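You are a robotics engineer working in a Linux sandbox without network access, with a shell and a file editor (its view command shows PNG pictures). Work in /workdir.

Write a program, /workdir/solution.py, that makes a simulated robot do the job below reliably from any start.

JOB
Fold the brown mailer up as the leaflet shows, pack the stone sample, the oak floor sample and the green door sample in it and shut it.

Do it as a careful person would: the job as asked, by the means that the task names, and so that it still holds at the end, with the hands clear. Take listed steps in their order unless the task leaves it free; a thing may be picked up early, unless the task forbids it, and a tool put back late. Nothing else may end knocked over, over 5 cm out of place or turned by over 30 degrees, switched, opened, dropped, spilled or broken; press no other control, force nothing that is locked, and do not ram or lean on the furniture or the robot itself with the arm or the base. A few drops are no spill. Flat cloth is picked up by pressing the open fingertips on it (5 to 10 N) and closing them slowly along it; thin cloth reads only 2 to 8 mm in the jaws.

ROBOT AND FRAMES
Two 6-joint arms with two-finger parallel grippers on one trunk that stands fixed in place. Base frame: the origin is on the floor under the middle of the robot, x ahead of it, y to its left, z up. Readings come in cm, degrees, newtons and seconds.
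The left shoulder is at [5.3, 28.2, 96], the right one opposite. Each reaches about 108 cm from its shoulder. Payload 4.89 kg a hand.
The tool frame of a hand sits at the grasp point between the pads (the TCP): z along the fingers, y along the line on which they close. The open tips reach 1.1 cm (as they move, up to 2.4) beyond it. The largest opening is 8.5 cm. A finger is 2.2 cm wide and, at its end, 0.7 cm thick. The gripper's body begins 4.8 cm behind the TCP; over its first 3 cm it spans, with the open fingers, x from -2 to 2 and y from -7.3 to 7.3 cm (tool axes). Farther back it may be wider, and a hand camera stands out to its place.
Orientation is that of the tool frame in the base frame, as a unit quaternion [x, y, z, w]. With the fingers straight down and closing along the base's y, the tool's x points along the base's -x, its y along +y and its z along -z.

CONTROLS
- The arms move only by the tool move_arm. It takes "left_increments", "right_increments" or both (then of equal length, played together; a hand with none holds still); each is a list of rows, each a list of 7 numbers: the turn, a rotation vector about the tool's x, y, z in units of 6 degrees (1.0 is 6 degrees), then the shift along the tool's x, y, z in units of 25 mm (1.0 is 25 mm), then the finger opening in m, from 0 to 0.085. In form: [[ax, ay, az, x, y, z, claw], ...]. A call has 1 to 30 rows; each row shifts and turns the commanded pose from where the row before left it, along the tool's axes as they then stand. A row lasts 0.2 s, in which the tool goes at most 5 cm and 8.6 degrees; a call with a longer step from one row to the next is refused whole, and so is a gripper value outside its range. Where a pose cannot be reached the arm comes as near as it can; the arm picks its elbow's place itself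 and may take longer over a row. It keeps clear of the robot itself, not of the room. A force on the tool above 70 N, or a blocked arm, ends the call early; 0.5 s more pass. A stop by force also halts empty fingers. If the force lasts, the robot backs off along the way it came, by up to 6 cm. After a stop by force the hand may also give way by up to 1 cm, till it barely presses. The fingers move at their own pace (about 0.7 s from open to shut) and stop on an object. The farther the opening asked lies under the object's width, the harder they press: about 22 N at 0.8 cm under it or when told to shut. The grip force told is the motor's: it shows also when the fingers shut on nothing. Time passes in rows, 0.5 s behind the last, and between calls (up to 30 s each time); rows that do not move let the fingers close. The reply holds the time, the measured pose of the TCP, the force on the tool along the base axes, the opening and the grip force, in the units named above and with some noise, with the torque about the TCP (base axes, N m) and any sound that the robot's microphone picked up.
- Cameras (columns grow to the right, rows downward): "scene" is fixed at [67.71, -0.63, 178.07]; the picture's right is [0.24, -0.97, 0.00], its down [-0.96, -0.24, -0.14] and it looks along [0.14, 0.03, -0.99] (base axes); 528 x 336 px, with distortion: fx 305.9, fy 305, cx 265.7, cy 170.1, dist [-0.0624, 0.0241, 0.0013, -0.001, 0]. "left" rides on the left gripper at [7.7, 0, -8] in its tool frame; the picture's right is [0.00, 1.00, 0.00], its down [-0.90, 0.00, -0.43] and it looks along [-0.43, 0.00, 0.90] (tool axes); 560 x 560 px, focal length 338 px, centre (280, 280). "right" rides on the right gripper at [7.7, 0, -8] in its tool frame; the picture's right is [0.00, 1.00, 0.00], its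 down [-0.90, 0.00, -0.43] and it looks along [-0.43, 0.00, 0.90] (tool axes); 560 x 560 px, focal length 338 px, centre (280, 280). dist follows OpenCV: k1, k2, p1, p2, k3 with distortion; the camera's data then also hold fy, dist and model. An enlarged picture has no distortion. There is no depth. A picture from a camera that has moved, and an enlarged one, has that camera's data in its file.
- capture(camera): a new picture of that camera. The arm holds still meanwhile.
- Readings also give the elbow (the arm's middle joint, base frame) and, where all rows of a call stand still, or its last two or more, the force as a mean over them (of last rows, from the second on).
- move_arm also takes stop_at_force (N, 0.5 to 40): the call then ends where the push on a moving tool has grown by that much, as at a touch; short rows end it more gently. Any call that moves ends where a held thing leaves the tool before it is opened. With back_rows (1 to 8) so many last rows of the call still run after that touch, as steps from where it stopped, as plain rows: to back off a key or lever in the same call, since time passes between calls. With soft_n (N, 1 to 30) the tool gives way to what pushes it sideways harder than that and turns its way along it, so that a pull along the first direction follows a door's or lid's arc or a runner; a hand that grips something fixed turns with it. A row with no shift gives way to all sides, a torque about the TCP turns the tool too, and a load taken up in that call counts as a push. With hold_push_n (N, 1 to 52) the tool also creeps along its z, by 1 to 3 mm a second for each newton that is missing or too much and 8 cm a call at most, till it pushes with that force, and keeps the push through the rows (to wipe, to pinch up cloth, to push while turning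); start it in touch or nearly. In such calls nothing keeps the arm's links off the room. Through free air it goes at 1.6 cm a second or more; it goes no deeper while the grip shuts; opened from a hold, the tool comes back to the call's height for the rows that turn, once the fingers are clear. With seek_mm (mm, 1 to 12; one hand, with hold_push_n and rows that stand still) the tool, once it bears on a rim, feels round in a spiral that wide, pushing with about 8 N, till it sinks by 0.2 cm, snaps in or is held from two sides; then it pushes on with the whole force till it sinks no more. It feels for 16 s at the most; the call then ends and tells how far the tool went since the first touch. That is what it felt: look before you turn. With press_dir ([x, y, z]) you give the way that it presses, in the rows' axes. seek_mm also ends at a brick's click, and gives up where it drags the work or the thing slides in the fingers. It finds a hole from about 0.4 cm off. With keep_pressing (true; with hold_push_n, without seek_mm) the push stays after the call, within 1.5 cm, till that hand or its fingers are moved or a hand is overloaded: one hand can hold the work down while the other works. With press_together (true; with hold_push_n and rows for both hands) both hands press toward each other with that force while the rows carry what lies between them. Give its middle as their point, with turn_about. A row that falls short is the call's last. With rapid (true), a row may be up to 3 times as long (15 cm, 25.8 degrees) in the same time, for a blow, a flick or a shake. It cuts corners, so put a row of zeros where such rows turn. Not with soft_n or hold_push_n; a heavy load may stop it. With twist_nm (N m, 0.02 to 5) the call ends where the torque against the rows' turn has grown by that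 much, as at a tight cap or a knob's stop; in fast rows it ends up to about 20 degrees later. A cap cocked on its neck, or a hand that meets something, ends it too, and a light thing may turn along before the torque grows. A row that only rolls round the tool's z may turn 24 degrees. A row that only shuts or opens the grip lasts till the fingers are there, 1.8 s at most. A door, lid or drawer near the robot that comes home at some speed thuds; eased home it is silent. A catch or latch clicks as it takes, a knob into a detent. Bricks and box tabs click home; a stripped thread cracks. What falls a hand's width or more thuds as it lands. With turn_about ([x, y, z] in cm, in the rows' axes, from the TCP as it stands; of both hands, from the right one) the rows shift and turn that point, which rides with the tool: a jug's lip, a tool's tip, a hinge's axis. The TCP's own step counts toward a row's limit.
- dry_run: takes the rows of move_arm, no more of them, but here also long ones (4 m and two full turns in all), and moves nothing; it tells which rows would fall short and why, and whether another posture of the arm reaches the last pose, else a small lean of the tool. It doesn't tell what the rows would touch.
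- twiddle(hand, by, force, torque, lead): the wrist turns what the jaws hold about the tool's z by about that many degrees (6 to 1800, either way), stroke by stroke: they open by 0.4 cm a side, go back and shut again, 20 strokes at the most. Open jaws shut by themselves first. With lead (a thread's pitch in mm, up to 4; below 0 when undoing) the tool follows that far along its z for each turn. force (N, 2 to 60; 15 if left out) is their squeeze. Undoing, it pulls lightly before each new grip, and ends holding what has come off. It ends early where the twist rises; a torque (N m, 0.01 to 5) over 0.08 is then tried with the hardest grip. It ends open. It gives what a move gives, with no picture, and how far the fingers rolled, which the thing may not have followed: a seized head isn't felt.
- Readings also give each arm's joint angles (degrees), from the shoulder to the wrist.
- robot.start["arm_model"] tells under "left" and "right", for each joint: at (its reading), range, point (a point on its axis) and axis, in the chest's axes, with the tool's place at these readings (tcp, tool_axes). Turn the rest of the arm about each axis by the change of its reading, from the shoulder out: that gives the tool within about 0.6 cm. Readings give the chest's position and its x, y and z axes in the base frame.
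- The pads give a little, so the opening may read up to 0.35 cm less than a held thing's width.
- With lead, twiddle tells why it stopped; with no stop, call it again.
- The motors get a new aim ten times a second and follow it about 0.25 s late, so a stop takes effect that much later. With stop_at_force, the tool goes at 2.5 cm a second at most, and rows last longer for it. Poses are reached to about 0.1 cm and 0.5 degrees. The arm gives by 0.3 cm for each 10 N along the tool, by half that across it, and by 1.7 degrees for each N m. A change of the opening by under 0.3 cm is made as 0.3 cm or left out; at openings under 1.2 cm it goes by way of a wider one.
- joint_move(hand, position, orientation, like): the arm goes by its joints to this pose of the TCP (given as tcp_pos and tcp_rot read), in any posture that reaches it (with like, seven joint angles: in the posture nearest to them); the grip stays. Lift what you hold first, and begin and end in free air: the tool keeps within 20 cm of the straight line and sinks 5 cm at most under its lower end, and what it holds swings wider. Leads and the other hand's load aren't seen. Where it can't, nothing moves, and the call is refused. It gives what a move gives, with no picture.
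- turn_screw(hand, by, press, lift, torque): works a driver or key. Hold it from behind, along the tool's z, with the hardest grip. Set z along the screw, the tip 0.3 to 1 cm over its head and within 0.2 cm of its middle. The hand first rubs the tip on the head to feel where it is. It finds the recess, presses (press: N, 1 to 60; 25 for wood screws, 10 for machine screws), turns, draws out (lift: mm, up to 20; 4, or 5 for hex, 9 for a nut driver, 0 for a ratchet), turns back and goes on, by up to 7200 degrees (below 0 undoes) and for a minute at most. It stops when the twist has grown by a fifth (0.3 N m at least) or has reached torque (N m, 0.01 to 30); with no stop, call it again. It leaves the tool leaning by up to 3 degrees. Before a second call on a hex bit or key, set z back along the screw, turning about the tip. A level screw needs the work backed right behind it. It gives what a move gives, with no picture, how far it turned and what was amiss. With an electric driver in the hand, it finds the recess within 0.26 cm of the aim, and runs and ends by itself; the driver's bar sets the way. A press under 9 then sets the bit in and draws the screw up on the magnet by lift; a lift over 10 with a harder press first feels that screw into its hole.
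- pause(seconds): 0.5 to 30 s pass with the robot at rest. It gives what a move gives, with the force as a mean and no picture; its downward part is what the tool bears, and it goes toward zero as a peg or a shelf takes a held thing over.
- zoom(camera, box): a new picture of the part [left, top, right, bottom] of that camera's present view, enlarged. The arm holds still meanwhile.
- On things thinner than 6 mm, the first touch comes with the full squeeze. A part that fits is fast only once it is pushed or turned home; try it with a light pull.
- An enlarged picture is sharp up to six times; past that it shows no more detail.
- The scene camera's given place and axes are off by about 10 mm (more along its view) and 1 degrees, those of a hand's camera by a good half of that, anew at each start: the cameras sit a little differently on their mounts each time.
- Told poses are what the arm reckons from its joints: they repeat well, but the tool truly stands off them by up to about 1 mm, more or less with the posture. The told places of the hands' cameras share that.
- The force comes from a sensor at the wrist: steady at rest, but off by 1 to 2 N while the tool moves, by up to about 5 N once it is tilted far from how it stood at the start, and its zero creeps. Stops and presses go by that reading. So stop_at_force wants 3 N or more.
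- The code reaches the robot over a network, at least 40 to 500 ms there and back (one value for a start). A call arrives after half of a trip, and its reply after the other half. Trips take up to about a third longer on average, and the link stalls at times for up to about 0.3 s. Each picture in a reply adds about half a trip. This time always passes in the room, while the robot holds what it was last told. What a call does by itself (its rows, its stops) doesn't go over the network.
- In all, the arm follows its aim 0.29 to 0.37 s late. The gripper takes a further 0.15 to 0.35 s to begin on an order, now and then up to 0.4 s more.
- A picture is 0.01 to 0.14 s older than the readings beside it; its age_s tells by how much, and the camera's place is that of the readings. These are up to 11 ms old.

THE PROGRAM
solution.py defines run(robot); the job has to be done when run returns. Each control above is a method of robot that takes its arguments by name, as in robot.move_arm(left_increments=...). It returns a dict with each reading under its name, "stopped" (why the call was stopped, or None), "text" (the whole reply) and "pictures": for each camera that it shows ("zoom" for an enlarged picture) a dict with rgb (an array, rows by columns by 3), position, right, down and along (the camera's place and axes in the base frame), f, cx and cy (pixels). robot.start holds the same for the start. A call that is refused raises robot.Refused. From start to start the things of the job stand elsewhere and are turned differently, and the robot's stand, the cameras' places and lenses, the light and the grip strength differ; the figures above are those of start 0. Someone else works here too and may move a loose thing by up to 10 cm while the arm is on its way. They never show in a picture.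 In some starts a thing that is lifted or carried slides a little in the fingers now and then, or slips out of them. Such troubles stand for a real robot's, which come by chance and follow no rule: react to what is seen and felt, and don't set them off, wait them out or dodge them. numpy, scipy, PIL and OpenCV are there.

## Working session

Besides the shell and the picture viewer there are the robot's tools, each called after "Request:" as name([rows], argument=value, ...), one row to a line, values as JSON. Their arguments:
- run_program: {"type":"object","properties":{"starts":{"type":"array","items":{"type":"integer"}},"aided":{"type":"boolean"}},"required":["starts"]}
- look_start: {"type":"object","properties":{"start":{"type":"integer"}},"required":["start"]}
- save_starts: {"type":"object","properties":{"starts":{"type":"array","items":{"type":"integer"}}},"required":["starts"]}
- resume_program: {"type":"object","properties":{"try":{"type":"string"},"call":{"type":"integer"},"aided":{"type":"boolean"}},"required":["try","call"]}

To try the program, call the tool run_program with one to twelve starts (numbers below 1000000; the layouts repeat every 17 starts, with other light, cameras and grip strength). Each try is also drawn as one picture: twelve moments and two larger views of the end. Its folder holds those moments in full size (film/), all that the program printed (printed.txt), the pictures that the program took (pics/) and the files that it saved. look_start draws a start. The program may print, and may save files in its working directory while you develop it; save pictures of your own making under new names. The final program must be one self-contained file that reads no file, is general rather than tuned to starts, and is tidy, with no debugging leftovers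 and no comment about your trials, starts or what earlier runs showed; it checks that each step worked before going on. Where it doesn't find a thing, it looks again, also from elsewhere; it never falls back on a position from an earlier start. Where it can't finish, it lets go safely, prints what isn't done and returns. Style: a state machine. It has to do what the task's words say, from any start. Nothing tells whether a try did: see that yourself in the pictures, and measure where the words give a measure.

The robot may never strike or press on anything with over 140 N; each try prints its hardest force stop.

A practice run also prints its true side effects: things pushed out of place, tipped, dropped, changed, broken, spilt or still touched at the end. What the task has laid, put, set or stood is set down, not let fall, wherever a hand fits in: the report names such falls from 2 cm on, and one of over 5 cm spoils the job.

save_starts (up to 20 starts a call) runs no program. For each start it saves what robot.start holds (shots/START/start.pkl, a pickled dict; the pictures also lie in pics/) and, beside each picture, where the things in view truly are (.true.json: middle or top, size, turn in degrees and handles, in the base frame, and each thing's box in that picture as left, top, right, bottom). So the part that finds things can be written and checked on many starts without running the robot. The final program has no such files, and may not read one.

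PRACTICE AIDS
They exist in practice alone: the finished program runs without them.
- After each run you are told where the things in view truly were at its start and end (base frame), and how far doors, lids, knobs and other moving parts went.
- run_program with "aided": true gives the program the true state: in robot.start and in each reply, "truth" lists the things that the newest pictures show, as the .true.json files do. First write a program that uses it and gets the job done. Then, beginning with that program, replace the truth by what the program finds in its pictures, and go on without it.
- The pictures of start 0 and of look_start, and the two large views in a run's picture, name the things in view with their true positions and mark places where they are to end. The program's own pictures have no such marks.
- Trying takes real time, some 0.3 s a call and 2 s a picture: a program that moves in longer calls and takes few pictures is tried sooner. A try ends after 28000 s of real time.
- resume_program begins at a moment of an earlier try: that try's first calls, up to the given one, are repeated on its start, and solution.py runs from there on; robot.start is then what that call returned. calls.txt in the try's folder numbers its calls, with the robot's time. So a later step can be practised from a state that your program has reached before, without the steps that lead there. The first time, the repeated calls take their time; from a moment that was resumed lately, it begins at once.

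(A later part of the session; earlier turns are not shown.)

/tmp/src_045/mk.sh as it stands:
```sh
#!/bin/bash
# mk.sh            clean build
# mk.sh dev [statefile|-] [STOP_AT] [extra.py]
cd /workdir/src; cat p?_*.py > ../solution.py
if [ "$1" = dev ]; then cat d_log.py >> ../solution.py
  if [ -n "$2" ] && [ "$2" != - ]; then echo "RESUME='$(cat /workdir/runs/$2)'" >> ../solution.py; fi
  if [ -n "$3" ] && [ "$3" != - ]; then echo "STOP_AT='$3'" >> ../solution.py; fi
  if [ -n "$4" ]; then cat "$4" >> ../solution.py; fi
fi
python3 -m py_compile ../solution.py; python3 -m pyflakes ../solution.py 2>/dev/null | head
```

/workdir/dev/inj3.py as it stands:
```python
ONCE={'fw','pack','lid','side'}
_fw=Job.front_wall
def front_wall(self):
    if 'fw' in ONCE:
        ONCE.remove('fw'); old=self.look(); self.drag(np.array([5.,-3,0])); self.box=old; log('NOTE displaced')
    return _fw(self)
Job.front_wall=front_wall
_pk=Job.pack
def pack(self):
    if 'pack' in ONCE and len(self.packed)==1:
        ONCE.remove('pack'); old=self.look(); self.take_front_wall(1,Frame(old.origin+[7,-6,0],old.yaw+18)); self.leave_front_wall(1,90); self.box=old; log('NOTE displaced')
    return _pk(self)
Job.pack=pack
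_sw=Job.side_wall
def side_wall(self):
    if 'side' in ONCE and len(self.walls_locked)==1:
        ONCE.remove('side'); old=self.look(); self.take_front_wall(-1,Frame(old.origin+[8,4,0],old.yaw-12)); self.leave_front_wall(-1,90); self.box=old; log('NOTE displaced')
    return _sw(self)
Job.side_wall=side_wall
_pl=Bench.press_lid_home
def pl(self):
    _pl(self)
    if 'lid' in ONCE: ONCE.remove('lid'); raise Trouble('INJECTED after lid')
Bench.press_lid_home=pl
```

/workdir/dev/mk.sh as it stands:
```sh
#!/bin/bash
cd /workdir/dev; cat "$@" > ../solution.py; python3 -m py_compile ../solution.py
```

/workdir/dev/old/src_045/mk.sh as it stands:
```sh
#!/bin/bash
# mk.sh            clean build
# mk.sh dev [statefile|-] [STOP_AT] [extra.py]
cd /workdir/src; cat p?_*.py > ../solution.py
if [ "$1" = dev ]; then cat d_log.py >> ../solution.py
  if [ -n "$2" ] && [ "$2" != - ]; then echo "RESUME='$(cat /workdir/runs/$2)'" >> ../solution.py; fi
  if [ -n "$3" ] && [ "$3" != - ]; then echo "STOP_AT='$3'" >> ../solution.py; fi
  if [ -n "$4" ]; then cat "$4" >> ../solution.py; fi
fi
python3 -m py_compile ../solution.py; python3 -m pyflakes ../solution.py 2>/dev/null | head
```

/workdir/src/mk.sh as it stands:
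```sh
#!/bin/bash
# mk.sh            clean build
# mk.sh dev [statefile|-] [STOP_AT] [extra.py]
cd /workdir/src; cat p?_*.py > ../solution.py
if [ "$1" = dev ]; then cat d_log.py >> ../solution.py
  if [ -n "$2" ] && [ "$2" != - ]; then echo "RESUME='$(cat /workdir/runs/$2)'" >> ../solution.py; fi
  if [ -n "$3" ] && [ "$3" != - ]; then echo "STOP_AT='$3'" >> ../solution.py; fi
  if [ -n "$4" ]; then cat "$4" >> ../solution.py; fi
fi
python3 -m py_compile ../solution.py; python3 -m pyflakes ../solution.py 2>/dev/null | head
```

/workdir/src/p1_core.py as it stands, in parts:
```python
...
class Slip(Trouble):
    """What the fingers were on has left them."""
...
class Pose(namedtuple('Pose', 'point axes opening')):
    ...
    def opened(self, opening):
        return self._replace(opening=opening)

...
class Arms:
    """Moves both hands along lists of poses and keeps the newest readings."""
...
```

```bash
cd /workdir; dev/lg 053 | cut -c1-1500; dev/lg 053 86 175 | grep -vE 'crease_ba:.*(12[0-9][0-9])    $' | cut -c1-135 | head -70
```

```text
back_wall #86;NOTE displaced;front_wall #128;front_wall #140;front_wall #152;ears #166;ears #192;side_wall #217;#243 click;NOTE displaced;side_wall #262;#286 click;pack #294;NOTE displaced;pack #328;pack #363;wings #386;shut #413;TROUBLE INJECTED after lid;shut #427;END shut bawa=91 frwa=89 Lbaea=90 Lfrea=90 Linwa=89 Lliwi=103 Louwa=90 Lwato=90 li=91 Rbaea=90 Rfrea=90 Rinwa=86 Rliwi=98 Rouwa=90 Rwato=93 tufl=88;
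#90 112s pin_base:1190 l[1 -4.1 2.9]F[0 -1 -1]w0.0 box[0.2 0.1]1   
#91 114s pin_base:1191 l[1 -4.1 0.7]F[-1 -1 -1]w0.0    
#92 115s pin_base:1192 l[1 -4.2 0.7]F[8 -2 33]w0.0    
LOOK back_wall 1 [67.5 1.1] -178.7 err [0.3 0.2] -0.7 n 227
#95 118s lift_lid:1256 r[15 24.5 5]F[-1 -2 -1]w0.0    
#96 123s lift_lid:1257 r[15 24.5 -2.1]F[-1 -2 -1]w0.0 box[0.1 0.1]-0   
#97 125s lift_lid:1258 r[12 20.1 -1.6]F[1 4 -2]w0.0  bawa=2 li=2 Rliwi=4  
#98 130s lift_lid:1259 r[10.9 -3.1 10.7]F[-1 0 -2]w0.0  bawa=130 frwa=2 li=5 Rliwi=8  
#99 132s lift_lid:1260    
#100 134s lift_lid:1261 r[11.4 17 7.9]F[-2 -2 -2]w0.0  bawa=66 li=1 Rliwi=2  
#101 136s crease_ba:1266 r[7.4 9.6 2.7]F[-2 -2 -3]w0.0    
#102 139s crease_ba:1267 r[1.9 3.2 4.1]F[-2 1 -2]w0.0  bawa=131  
#103 141s crease_ba:1269 r[0.8 2.3 4.5]F[1 1 0]w0.0  bawa=134 li=-1  
#104 142s crease_ba:1269 r[0.7 1.7 4.3]F[-2 12 2]w0.0  bawa=140 Lbaea=-9 li=-8 Rbaea=-9 tufl=-3  
#105 143s crease_ba:1269 r[0.7 1.3 3.9]F[-2 18 10]w0.0  bawa=146 Lbaea=-23 li=-17 Rbaea=-23  
#106 144s crease_ba:1269 r[0.8 0.9 3.3]F[-4 18 12]w0.0  bawa=153 Lbaea=-48 li=-27 Rbaea=-48  
#107 145s crease_ba:1269 r[0.8 0.7 2.6]F[-6 17 12]w0.0  bawa=159 Lbaea=-72 li=-37 Rbaea=-72  
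#108 146s crease_ba:1269 r[0.8 0.6 2.5]F[-6 18 20]w0.0  bawa=161 Lbaea=-77 li=-39 Rbaea=-77  
#110 155s crease_ba:1273 r[6.3 8.5 3.4]F[-2 -2 -2]w0.0  bawa=93 li=-18 Rbaea=-43  
#111 158s crease_ba:1275 r[5 26 26]F[-1 -1 -1]w0.0  Lbaea=-43  
#112 160s unpin_bas:1196 l[0.9 -4.1 8.1]F[-1 -1 -2]w0.0    
#113 161s unpin_bas:1197 l[1.9 -16 24.1]F[0 0 -1]w0.0    
#114 163s rest:970 l[6.7 -29.9 36.1]F[0 0 -1]w0.0 r[8 31.7 36.1]F[-1 -2 -1]w0.0    
LOOK back_wall 2 [67.5 1] -178.9 err [0.2 0] 0.1 n 313
LOOK back_wall 2 [67.6 1] -178.9 err [0.3 0] 0.1 n 313
#121 168s pin_base:1190 l[1.1 -4.3 2.8]F[-1 -1 -1]w0.0    
#122 170s pin_base:1191 l[0.9 -4.1 0.8]F[-1 -1 0]w0.0    
#123 171s pin_base:1192 l[0.9 -4.1 0.7]F[4 -2 18]w0.0    
LOOK back_wall 1 [67.6 1.1] -179.0 err [0.2 0.1] -0.0 n 198
#126 174s drag:1202 l[-4 -1.2 0.7]F[5 -6 16]w0.0 box[-4.4 3]-2 bawa=88  
#127 175s unpin_bas:1196 l[1 -4.1 8.9]F[-1 -1 -1]w0.0 box[0.6 -0.1]-2   
#128 177s unpin_bas:1197 l[2 -16 24.1]F[0 -1 -1]w0.0    
NOTE displaced
STATE front_wall #128
#129 179s rest:970 l[6.8 -29.9 36]F[0 -1 -1]w0.0 box[-4.4 3]-2   
LOOK front_wall 2 [72.2 -1.9] 179.4 err [0.2 0] 0.4 n 371
#133 183s pin_base:1190 l[1.1 -4.1 3]F[-1 -1 -1]w0.0 box[0.2 0]-0   
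#134 185s pin_base:1191 l[1 -4.2 0.7]F[0 -1 1]w0.0    
#135 186s pin_base:1192 l[1 -4.2 0.7]F[5 -2 18]w0.0    
LOOK front_wall 1 [72.2 -1.9] 179.4 err [0.2 0] 0.4 n 243
#138 189s drag:1202 l[5.4 -6.8 0.7]F[-8 3 20]w0.0 box[4 -2.2]1   
#139 190s unpin_bas:1196 l[0.9 -4.1 8.7]F[0 -1 -1]w0.0 box[-0.9 0.4]1   
#140 192s unpin_bas:1197 l[1.9 -16 24]F[0 0 -1]w0.0    
STATE front_wall #140
#141 193s rest:970 l[7.5 -29.9 36.1]F[-1 0 -1]w0.0    
LOOK front_wall 2 [68.4 0.5] 179.9 err [0.2 0] -0.1 n 338
#145 198s pin_base:1190 l[0.9 -4.1 2.9]F[0 -1 -1]w0.0 box[0.2 0]0   
#146 199s pin_base:1191 l[1 -4.1 0.7]F[0 -1 0]w0.0    
#147 200s pin_base:1192 l[1 -4.1 0.7]F[4 -1 20]w0.0    
LOOK front_wall 1 [68.4 0.5] 179.8 err [0.2 0] -0.2 n 222
#150 202s drag:1202 l[1.6 -4.5 0.7]F[-8 2 17]w0.0 box[0.8 -0.4]0 bawa=86  
#151 204s unpin_bas:1196 l[0.9 -4 8.9]F[0 -1 -2]w0.0 box[-0.1 0.1]0   
#152 205s unpin_bas:1197 l[2 -16 24]F[0 -1 -1]w0.0    
STATE front_wall #152
#153 208s rest:970 l[7.1 -29.9 36]F[-1 0 -1]w0.0    
LOOK front_wall 2 [67.7 0.9] -179.8 err [0.2 0] 0.2 n 325
#157 215s raise_fro:1285 l[10.1 -14 0.9]F[-2 -1 -1]w4.0 box[0.2 0]-0   
#158 218s raise_fro:1287 l[8 -9 0]F[-1 -1 -1]w4.0    
#159 219s raise_fro:1288 l[7.8 -8.9 0.8]F[-2 -1 0]w0.32  frwa=10  
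#160 221s raise_fro:1289    
LOOK front_wall 1 [67.8 1] -179.9 err [0.3 0] 0.1 n 225 li=-25/-18
#163 226s raise_fro:1292 l[7.9 -6.1 3.2]F[0 0 1]w0.32  bawa=84 frwa=88  
#164 230s carry:1211 l[9.5 0.2 3.1]F[1 0 1]w0.29 box[-0.3 -0.8]45 Rbaea=-41  
#165 233s raise_fro:1296 l[7.9 -5.2 3]F[1 -1 1]w0.32 box[0.2 0]0 frwa=108  
#166 237s raise_fro:1298 l[11.3 -11.5 10.2]F[1 1 0]w4.0  frwa=58  
STATE ears #166
#167 242s rest:970 l[-27.9 -7 36.1]F[-1 1 -1]w0.0    
LOOK ears 2 [67.2 2.8] -90.1 err [0.2 0.1] -0.1 n 386
#171 246s take_fron:1228 l[-6 -10.4 6.4]F[1 1 0]w4.99 box[0.1 -0.2]0   
#172 248s take_fron:1229 l[-6 -7.9 2.8]F[1 1 0]w4.99    
```

```bash
cd /workdir; cat > dev/inj4.py <<'E'
ONCE={'carry','roll_flat_flap','tuck_in','bend_wing'}
_move=Arms.move
def drop(self,h):
    _move(self,{h:[self.aim[h].opened(1.5)]*3}); raise Slip('INJECTED slip')
def move(self,ways,*a,**k):
    fn=traceback.extract_stack()[-2].name
    if fn in ONCE:
        ONCE.remove(fn)
        if fn=='carry': _move(self,{'left':ways['left'][:2]},*a,**k); drop(self,'left')
        if fn=='roll_flat_flap': _move(self,ways,*a,**k); drop(self,'left')
        if fn=='tuck_in': _move(self,ways,*a,**k); drop(self,'left')
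        if fn=='bend_wing': _move(self,{'left':ways['left'][:3]},*a,**k); drop(self,'left')
    return _move(self,ways,*a,**k)
Arms.move=move
E
src/mk.sh dev 049_start42/state_117.txt - /workdir/dev/inj4.py
```

```text
(no output)
```

Request:
resume_program(try="049_start42", call=117, aided=true)

```text
start 42: the program ran to its end; ended at 779 s after 355 calls; force stops 0; side effects: none; picture: runs/054_start42/film.png
truly, at the start (base frame, cm): brown mailer middle [82.9, 4.2, 74.1], turned 140.0 degrees; stone sample middle [75.4, 36.4, 74.9], turned -27.0 degrees; brown mailer inside top [82.6, 3.9, 74.3], turned 140.0 degrees; oak floor sample middle [78.4, -30.6, 74.8], turned -3.0 degrees; green door sample middle [94.4, 37.8, 74.8], turned 28.0 degrees; brown mailer tuck flap middle [65.4, -16.7, 74.1], turned to -0.0 degrees (shut 90.0, open 0.0); brown mailer right lid wing middle [62.5, -3.0, 74.1], turned to 0.0 degrees (shut 90.0, open 0.0); brown mailer lid middle [71.0, -10.0, 74.1], turned to -0.0 degrees (shut 90.0, open 0.0); brown mailer right inner wall middle [67.6, 16.9, 74.1], turned to 0.0 degrees (shut 90.0, open 0.0); brown mailer left lid wing middle [79.4, -17.1, 74.1], turned to 0.0 degrees (shut 90.0, open 0.0); brown mailer right wall top middle [70.2, 14.7, 74.1], turned to 0.0 degrees (shut 90.0, open 0.0); brown mailer right back ear middle [67.6, 5.0, 74.1], turned to 0.0 degrees (shut 90.0, open 0.0); brown mailer back wall middle [76.9, -3.0, 74.1], turned to -0.0 degrees (shut 90.0, open 0.0); brown mailer right outer wall middle [72.9, 12.5, 74.1], turned to 0.0 degrees (shut 90.0, open 0.0); brown mailer right front ear middle [79.4, 19.0, 74.1], turned to -0.0 degrees (shut 90.0, open 0.0); brown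 mailer left back ear middle [86.4, -10.7, 74.1], turned to 0.0 degrees (shut 90.0, open 0.0)
truly, at the end (base frame, cm): brown mailer middle [69.6, 3.4, 74.1], turned -87.0 degrees; stone sample middle [69.9, 3.4, 75.2], turned 3.0 degrees; brown mailer inside top [70.0, 3.4, 74.3], turned -87.0 degrees; oak floor sample middle [70.1, 3.4, 76.9], turned 2.0 degrees; green door sample middle [70.0, 3.5, 78.5], turned 4.0 degrees; brown mailer left lid wing middle [76.7, 14.7, 86.4], turned to 10.5 degrees (shut 90.0, open 0.0); brown mailer left wall top middle [69.1, 12.9, 80.4], turned to 93.5 degrees (shut 90.0, open 0.0); brown mailer tuck flap middle [80.4, 3.9, 94.5], turned to -1.2 degrees (shut 90.0, open 0.0); brown mailer right lid wing middle [78.2, -7.2, 86.3], turned to 0.3 degrees (shut 90.0, open 0.0); brown mailer left outer wall middle [69.1, 13.2, 77.3], turned to 89.6 degrees (shut 90.0, open 0.0); brown mailer left inner wall middle [69.2, 12.5, 77.3], turned to 85.8 degrees (shut 90.0, open 0.0); brown mailer right wall top middle [70.1, -6.1, 80.4], turned to 92.8 degrees (shut 90.0, open 0.0); brown mailer lid middle [77.7, 3.8, 86.2], turned to -17.5 degrees (shut 90.0, open 0.0); brown mailer right outer wall middle [70.1, -6.5, 77.3], turned to 89.6 degrees (shut 90.0, open 0.0); brown mailer right inner wall middle [70.1, -5.8, 77.3], turned to 86.5 degrees (shut 90.0, open 0.0)
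truly, parts that move: brown mailer tuck flap turns from 90 (shut) to 0 (open) degrees: -0 at the start, -3.3 to 0.1 on the way, -1.2 at the end; brown mailer right lid wing turns from 90 (shut) to 0 (open) degrees: 0 at the start, -0.8 to 6.9 on the way, 0.3 at the end; brown mailer lid turns from 90 (shut) to 0 (open) degrees: -0 at the start, -37.6 to 5.5 on the way, -17.5 at the end; brown mailer right inner wall turns from 90 (shut) to 0 (open) degrees: 0 at the start, -0.1 to 108.8 on the way, 86.5 at the end; brown mailer left lid wing turns from 90 (shut) to 0 (open) degrees: 0 at the start, 0 to 59.9 on the way, 10.5 at the end; brown mailer right wall top turns from 90 (shut) to 0 (open) degrees: 0 at the start, -0.1 to 99.2 on the way, 92.8 at the end; brown mailer right back ear turns from 90 (shut) to 0 (open) degrees: 0 at the start, -78.9 to 164.1 on the way, 89.5 at the end; brown mailer back wall turns from 90 (shut) to 0 (open) degrees: -0 at the start, -0 to 161.3 on the way, 89.6 at the end
front_wall: INJECTED slip
side_wall: INJECTED slip
wings: INJECTED slip
wings: the left hand does not hold the card
wings: the left hand does not hold the card
wings: the left hand does not hold the card
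wings: the left hand does not hold the card
wings: the left hand does not hold the card
wings: the left hand does not hold the card
Not done: shut the mailer
```

```bash
cd /workdir; dev/lg 054 | cut -c1-1800
```

```text
front_wall #117;TROUBLE INJECTED slip;front_wall #132;ears #132;ears #158;side_wall #183;TROUBLE INJECTED slip;side_wall #202;#228 click;side_wall #236;#254 428s pinch_wal:1359 l[-9.5 -0.1 1.6]F[-4 1 0]w1.28  Linwa=106 Lwato=70 STOP:the held thing left the tool; the commanded pose is now the measured o ;#256 click;pack #268;pack #290;pack #313;wings #336;TROUBLE INJECTED slip;wings #352;TROUBLE the left hand does not hold the card;wings #372;TROUBLE the left hand does not hold the card;wings #392;TROUBLE the left hand does not hold the card;wings #412;TROUBLE the left hand does not hold the card;wings #432;TROUBLE the left hand does not hold the card;wings #452;TROUBLE the left hand does not hold the card;END wings bawa=90 frwa=90 Lbaea=90 Lfrea=90 Linwa=86 Lliwi=10 Louwa=90 Lwato=94 li=-18 Rbaea=90 Rfrea=90 Rinwa=86 Rouwa=90 Rwato=93;
```

```bash
cd /workdir; dev/lg 054 336 392 | cut -c1-150; dev/lg 054 252 268 | cut -c1-150
```

```text
#336 546s stack:1135 l[-18.1 -4.9 17.9]F[0 0 0]w4.99    
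STATE wings #336
#337 549s rest:970 l[-26.6 -10.1 36.1]F[-1 1 -1]w0.0    
LOOK wings 2 [70.1 4.1] -90.6 err [0.2 0] 0.4 n 664
#341 553s take_wing:1383 l[-12 8.5 14]F[-2 0 -1]w8.53    
LOOK wings 1 [70 4.1] -90.5 err [0.1 0] 0.5 n 459 Rbaea=83/90
#344 557s take_wing:1383 r[12.3 8.6 14]F[-2 1 -1]w8.47    
#345 559s take_wing:1386 l[-10.9 8.4 13.5]F[-1 0 -1]w0.29 r[10.9 8.4 13.5]F[-3 1 -1]w0.29    
#346 562s bend_wing:1393 l[-9.8 6.7 14.2]F[-1 1 2]w0.32  Lliwi=60  
#347 563s bend_wing:1393 l[-9.9 6.6 13.9]F[-2 1 -1]w1.51  Lliwi=52  
TROUBLE INJECTED slip
#348 565s let_go:982 l[-9.9 6.5 14.1]F[-1 2 0]w4.03 box[0.1 -0.2]1 Lliwi=37  
#349 567s let_go:985 l[-14 1.1 26.6]F[-1 2 0]w4.0  Lliwi=28  
#350 569s let_go:982 r[11 8.4 13.5]F[-2 2 -1]w2.81    
#351 572s let_go:985 r[19.2 9.6 27.1]F[-2 1 -2]w2.81    
#352 574s rest:970 l[-26.7 -10.2 35.9]F[-1 1 0]w0.0 r[35 -9.6 35.9]F[-1 1 -1]w0.0    
STATE wings #352
LOOK wings 2 [70 4] -89.9 err [0.2 0] 0.1 n 634 Rbaea=83/90 Lliwi=80/28
#356 578s take_wing:1383 r[12.1 8.7 14.1]F[-2 2 -1]w8.53    
LOOK wings 1 [70 4] -90.0 err [0.2 0] -0.0 n 397 Lliwi=80/28
#359 582s take_wing:1386 r[10.9 8.4 13.5]F[-2 1 -1]w0.29  li=-18  
#360 585s take_lid:1404 l[-17.9 7.7 21.7]F[-2 1 -1]w4.12    
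#361 586s take_lid:1405 l[-14.2 7.2 13.9]F[-2 1 -1]w4.12    
#362 588s take_lid:1406 l[-8.7 7.2 13.9]F[-1 1 -2]w4.12    
#363 590s take_lid:1408 l[-5.9 7.9 13.8]F[-6 1 0]w1.65  Lliwi=15  
#364 592s take_lid:1409 l[-5.9 8.3 13.6]F[-6 2 0]w0.32 box[0.2 -0.3]-0 Lliwi=2  
#365 594s take_lid:1410    
#366 596s confirm_c:1221    
#367 597s confirm_c:1221    
TROUBLE the left hand does not hold the card
#368 599s let_go:982 l[-5.9 8.3 13.6]F[-4 1 0]w2.81  Lliwi=5  
#369 602s let_go:985 l[-14 9.5 27]F[-2 0 -1]w2.81  Lliwi=12  
#370 604s let_go:982 r[11 8.4 13.6]F[-3 2 -1]w2.81    
#371 607s let_go:985 r[19.1 9.6 27]F[-3 1 -2]w2.81    
#372 610s rest:970 l[-26.9 -9.9 35.9]F[-1 1 -1]w0.0 r[34.8 -9.8 36]F[-1 1 -1]w0.0    
STATE wings #372
LOOK wings 2 [70 3.9] -89.7 err [0.2 0] 0.3 n 618 Rbaea=83/90 Lliwi=80/12
#376 615s take_wing:1383 r[12.3 8.6 14]F[-2 2 -1]w8.53 box[0 -0.2]-0   
LOOK wings 1 [70 4] -89.8 err [0.2 0.1] 0.2 n 395 Lliwi=80/12
#379 618s take_wing:1386 r[11.1 8.4 13.5]F[-3 2 -1]w0.29    
#380 621s take_lid:1404 l[-17.8 7.6 21.6]F[-2 1 -1]w4.09    
#381 622s take_lid:1405 l[-14.1 7.2 13.9]F[-2 1 -1]w4.09    
#382 624s take_lid:1406 l[-8.8 7.3 14]F[-2 1 -1]w4.09    
#383 626s take_lid:1408 l[-5.9 7.9 13.7]F[-8 1 2]w1.59 box[0.2 -0.2]1 gre@[70.2, 3.8, 78.5]1 Lliwi=10  
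#384 628s take_lid:1409 l[-5.9 8.3 13.6]F[-5 0 0]w0.32  Lliwi=1  
#385 630s take_lid:1410    
#386 632s confirm_c:1221    
#387 633s confirm_c:1221    
TROUBLE the left hand does not hold the card
#388 635s let_go:982 l[-5.9 8.3 13.6]F[-6 1 2]w2.81    
#389 638s let_go:985 l[-14 9.4 27]F[-2 1 -2]w2.81  Lliwi=11  
#390 640s let_go:982 r[11.1 8.4 13.5]F[-2 2 -1]w2.81    
#391 642s let_go:985 r[19.3 9.6 27]F[-2 1 -2]w2.81    
#392 645s rest:970 l[-27 -9.7 35.9]F[-1 1 -1]w0.0 r[34.9 -10 35.9]F[-1 1 -1]w0.0    
STATE wings #392
LOOK wings 2 [69.9 3.8] -88.9 err [0.1 0] 0.1 n 618 Lliwi=80/11
#252 425s pinch_wal:1354 l[-8.5 0 1.5]F[1 1 1]w3.48  Lfrea=94 Linwa=54  
#253 427s pinch_wal:1357 l[-9 -0.1 1.5]F[6 -1 0]w2.52 box[-0.3 -0.2]1 Lbaea=90 Lfrea=90 Linwa=63  
#254 428s pinch_wal:1359 l[-9.5 -0.1 1.6]F[-4 1 0]w1.28  Linwa=106 Lwato=70 STOP:the held thing left the tool; the commanded pose is now the measured 
#255 430s pinch_wal:1357 l[-9 0 1.5]F[0 0 0]w2.44  Linwa=100 Lwato=80  
#256 432s pinch_wal:1359 l[-9.7 0.1 1.8]F[-5 1 -5]w0.96 box[-0.2 -0.1]-0   click, click
#257 434s pinch_wal:1363 l[-9.5 0 9.3]F[0 0 -1]w4.03 box[-0.3 -0.2]1 Linwa=98  
#258 435s press_tab:1367 l[-9.4 0 9.1]F[0 0 -1]w0.0    
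#259 436s press_tab:1368 l[-9.6 0 7.3]F[0 0 0]w0.0    
#260 439s press_tab:1370 l[-9.4 0 6.3]F[0 -7 27]w0.0  Linwa=86 Lwato=94  
#261 440s press_tab:1373 l[-9.5 0 11.1]F[0 0 -1]w0.0    
#262 441s press_tab:1374 l[-20.1 -4 18]F[0 0 0]w0.0    
#263 444s rest:970 l[-26.7 -10.2 36.1]F[-1 1 -1]w0.0    
#264 447s leave_fro:1240 r[6 -6.1 15.1]F[0 0 0]w3.48 box[-0.1 0]-0   
#265 450s rest:970 r[34.9 -9.4 36]F[-2 1 -1]w0.0    
LOOK side_wall 2 [70 4.1] -90.6 err [0.1 0] 0.4 n 673
SHOWS still_shows 0.00
STATE pack #268
LOOK pack 2 [70 4.1] -90.6 err [0.1 0] 0.4 n 664
SAMPLES scene gre [94.4 37.6] err [0 -0.2] 1 oak [78.6 -36.2] err [0.1 0.3] 1 sto [75.7 36.3] err [0.3 -0.1] -2
```

```bash
cd /workdir; wc -l src/*.py; cat src/mk.sh
```

```text
  107 src/d_log.py
  259 src/p1_core.py
   91 src/p2_model.py
  391 src/p3_vision.py
  147 src/p4_poses.py
  551 src/p5_bench.py
  223 src/p6_job.py
 1769 total
#!/bin/bash
# mk.sh            clean build
# mk.sh dev [statefile|-] [STOP_AT] [extra.py]
cd /workdir/src; cat p?_*.py > ../solution.py
if [ "$1" = dev ]; then cat d_log.py >> ../solution.py
  if [ -n "$2" ] && [ "$2" != - ]; then echo "RESUME='$(cat /workdir/runs/$2)'" >> ../solution.py; fi
  if [ -n "$3" ] && [ "$3" != - ]; then echo "STOP_AT='$3'" >> ../solution.py; fi
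  if [ -n "$4" ]; then cat "$4" >> ../solution.py; fi
fi
python3 -m py_compile ../solution.py; python3 -m pyflakes ../solution.py 2>/dev/null | head
```

```bash
cd /workdir; cat src/p6_job.py
```

```text
# ------------------------------------------------------------------------------------ state machine

class Job(Bench):
    """Each state looks, acts, checks and returns the state that comes next:

        survey > clear_table > align > back_wall > front_wall > ears (each side)
        > side_wall (each side) > pack (each sample) > wings > shut

    A state that meets trouble lets go of everything and begins again.
    """

    MOST_FAILURES_IN_A_ROW, MOST_STEPS = 7, 70

    def __init__(self, robot):
        super().__init__(robot)
        self.ears_in, self.walls_locked, self.is_shut = [], [], False
        self.contents, self.restacked = {}, []
        self.state = self.survey

    def run(self):
        failures = 0
        for _ in range(self.MOST_STEPS):
            try:
                self.state, failures = self.state(), 0
            except Trouble as trouble:
                print(f'{self.state.__name__}: {trouble}')
                failures += 1
                self.let_go()
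            if self.state is None or failures >= self.MOST_FAILURES_IN_A_ROW:
                break
        if self.state:
            self.let_go()
        self.report()

    def report(self):
        undone = [] if len(self.walls_locked) == len(SIDES) else ['fold the mailer up']
        undone += [f'pack the {name}' for name in SAMPLES if name not in self.packed]
        undone += [] if self.is_shut else ['shut the mailer']
        print('Not done: ' + ', '.join(undone) if undone else 'The mailer is folded, packed and shut.')

    def survey(self):
        """Finds the table and the blank, and corrects the cameras by looking at it from all round."""
        arms, eyes = self.arms, self.eyes
        self.box = eyes.first_look().frame
        x, y, _ = eyes.table.frame.local(self.box.point(BLANK_MIDDLE))
        middle, views = self.on_table(min(x, 14, 75 - eyes.table.frame.origin[0]), np.clip(y, -6, 6)), []
        arms.move({'left': [self.lookout(4, 40)], 'right': [self.lookout(4, -40)]}, step=5)
        table_ends = [eyes.view(hand) for hand in HANDS]
        for left, right in ((170, -65), (65, -170)):
            arms.move({'left': [peek(middle, left, 14, 30, 5)], 'right': [peek(middle, right, 14, 30, 5)]})
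            views += [eyes.view(hand) for hand in HANDS]
        self.rest(*HANDS)
        from_above = eyes.view('scene')
        views += [from_above, *map(eyes.view, HANDS)]
        seen = eyes.calibrate(views, [from_above, *table_ends], self.box)
        if seen.support < 500:
            raise Trouble('the blank is not clearly seen')
        self.box = seen.frame
        return self.clear_table

    def in_the_way(self):
        taken = Table.GRID.cover(self.swept_area(), 2)
        return [name for name, place in self.samples.items()
                if (taken & Table.GRID.cover([footprint(name, place)])).any()]

    def clear_table(self):
        """Sets aside a sample that lies in the mailer's way, until none does."""
        self.look()
        self.samples = {}
        for name in SAMPLES:
            if name not in self.samples:
                self.find_sample(name)
        if not self.in_the_way():
            return self.align
        name = self.in_the_way()[0]
        spot = self.free_spot(name, self.swept_area(), 0)
        hand = self.pick(name)
        self.arms.move({hand: [over_sample(spot, LOW_CARRY)]}, step=3)
        self.set_down(spot)
        return self.clear_table

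    def align(self):
        """Slides and turns the blank until it lies at the table's edge."""
        goal, planned = self.edge_place(), self.box
        for _ in range(10):
            box = self.look()
            if self.at_edge():
                return self.back_wall
            if not box.near(planned, 6, 30) and self.in_the_way():
                return self.clear_table
            turn = wrap(goal.yaw - box.yaw)
            target = goal if abs(turn) < 20 else self.turning_place(box.yaw)
            shift = target.point(BLANK_MIDDLE) - box.point(BLANK_MIDDLE)
            self.slide(shift, 0 if np.linalg.norm(shift) > (9 if target is goal else 4) else turn)
            planned = self.box
        raise Trouble('the blank does not come to lie at the edge')

    def back_wall(self):
        """Raises the back wall, with the lid on it, and creases it far enough to stay upright."""
        self.look({}, LIFTED, CREASED)
        flat = self.folds.get('back wall', 0) < 40
        if flat and not self.at_edge(1.5):
            self.folds = {}
            return self.align
        self.pin_base(35)
        if flat:
            self.lift_lid()
        else:
            self.arms.move({'right': [under_wing(self.box, 42).backed(14), under_wing(self.box, 42)]})
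        self.crease_back_wall()
        self.unpin_base()
        self.folds = CREASED
        self.look({}, LIFTED)
        if self.folds.get('back wall', 0) < 80:
            raise Trouble('the back wall does not stay up')
        return self.front_wall

    def front_wall(self):
        """Folds the front wall up, once its end juts out over the table's edge."""
        if 'front wall' not in self.folds:
            edge, end = self.edge_place(), [7.9, -9, 0]
            shift = edge.point(end) - self.look().point(end)
            if shift @ edge.axes[:, 0] > 1 or np.linalg.norm(shift) > 6:
                self.drag(shift)
                return self.front_wall
            self.raise_front_wall(self.work_place(3.5))
        return self.ears

    def ears(self):
        """Folds the two ears of one side right over, so that they stay in."""
        side = next(side for side in SIDES if side not in self.ears_in)
        self.look()
        self.take_front_wall(side, self.work_place(3.5))
        self.fold_ear(side, 1, -50, 166)
        self.fold_ear(side, -1, 0, 172)
        self.rest(SIDES[side])
        self.leave_front_wall(side, 65)
        self.folds = {**self.folds, **ear_folds(side, 92, 97)}
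        self.look()
        if self.still_shows(ear_folds(side, -43, 97)) or self.still_shows(ear_folds(side, 92, 0)):
            raise Trouble(f'a {SIDES[side]} ear has not stayed in')
        self.ears_in.append(side)
        return self.side_wall if len(self.ears_in) == len(SIDES) else self.ears

    def side_wall(self):
        """Raises one side wall, rolls its inner wall over the ears and presses the tabs home."""
        side = next(side for side in SIDES if side not in self.walls_locked)
        outer_wall, clicks = f'{SIDES[side]} outer wall', self.arms.clicks
        sprung = side_wall_folds(side, 43, 50, 50)
        self.folds = {**self.folds, **side_wall_folds(side, 0, 0, 0)}
        self.look({**self.folds, **sprung})
        self.take_front_wall(side, self.work_place())
        if self.folds[outer_wall]:
            self.raise_sprung_flap(side)
        else:
            if not self.walls_locked:
                self.right_back_wall(side)
            self.roll_flat_flap(side)
        self.pinch_walls(side)
        self.press_tabs_home(side, clicks)
        self.rest(SIDES[side])
        self.leave_front_wall(side, 90)
        loose = self.folds
        self.folds = {**loose, **side_wall_folds(side, 90, 90, 90), **ear_folds(side, 90, 90),
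                      'front wall': 90, 'back wall': 90}
        self.look({**loose, **sprung})
        if self.folds[outer_wall] < 90 or self.still_shows(sprung):
            self.folds = loose
            raise Trouble(f'the {SIDES[side]} wall has sprung open')
        self.walls_locked.append(side)
        return self.pack if len(self.walls_locked) == len(SIDES) else self.side_wall

    def pack(self):
        """Packs the next sample, which may have slipped from the hand into the box already."""
        name = next(name for name in SAMPLES if name not in self.packed)
        contents = self.eyes.contents(self.settle())
        fallen_at = self.eyes.newcomer(self.contents.get(name, contents), contents)
        if fallen_at is None or name in self.spot_samples('scene'):
            self.contents[name] = contents
            self.lay_in(name)
        elif name not in self.restacked:
            self.restacked.append(name)
            self.restack(name, fallen_at)
        self.packed.append(name)
        self.samples.pop(name, None)
        return self.wings if len(self.packed) == len(SAMPLES) else self.pack

    def wings(self):
        """Folds both wings of the lid right over. The left hand ends up holding the lid."""
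        box = self.settle()
        flat = [side for side in (-1, 1) if self.folds[f'{SIDES[side]} lid wing'] < 40]
        if flat:
            self.take_wings(flat)
        for side in (-1, 1):
            if side in flat:
                self.bend_wing(side)
            self.take_lid(side, LID_OPEN)
        self.arms.move({'right': [fork_lid(box, 1, *stage) for stage in FORK_STAGES[::-1]]}, step=1.5)
        self.arms.move({'right': [upright(box, [20, -2, 26])]})
        return self.shut

    def shut(self):
        """Shuts the lid with its wings and its tuck flap inside the walls."""
        holding = self.arms.width('left') > 2 * CARD
        rise = LID_OPEN if holding else self.lid_rise()
        if rise:
            if not holding:
                self.take_lid(-1, rise)
            self.tuck_in(rise)
            self.hand_over_lid()
        else:
            self.arms.move({'right': [on_lid(self.box, 12).raised(8), on_lid(self.box, 12, 1.5)]})
        self.press_lid_home()
        if self.lid_rise():
            raise Trouble('the lid has sprung open')
        self.is_shut = True
        return None


def run(robot):
    Job(robot).run()
```

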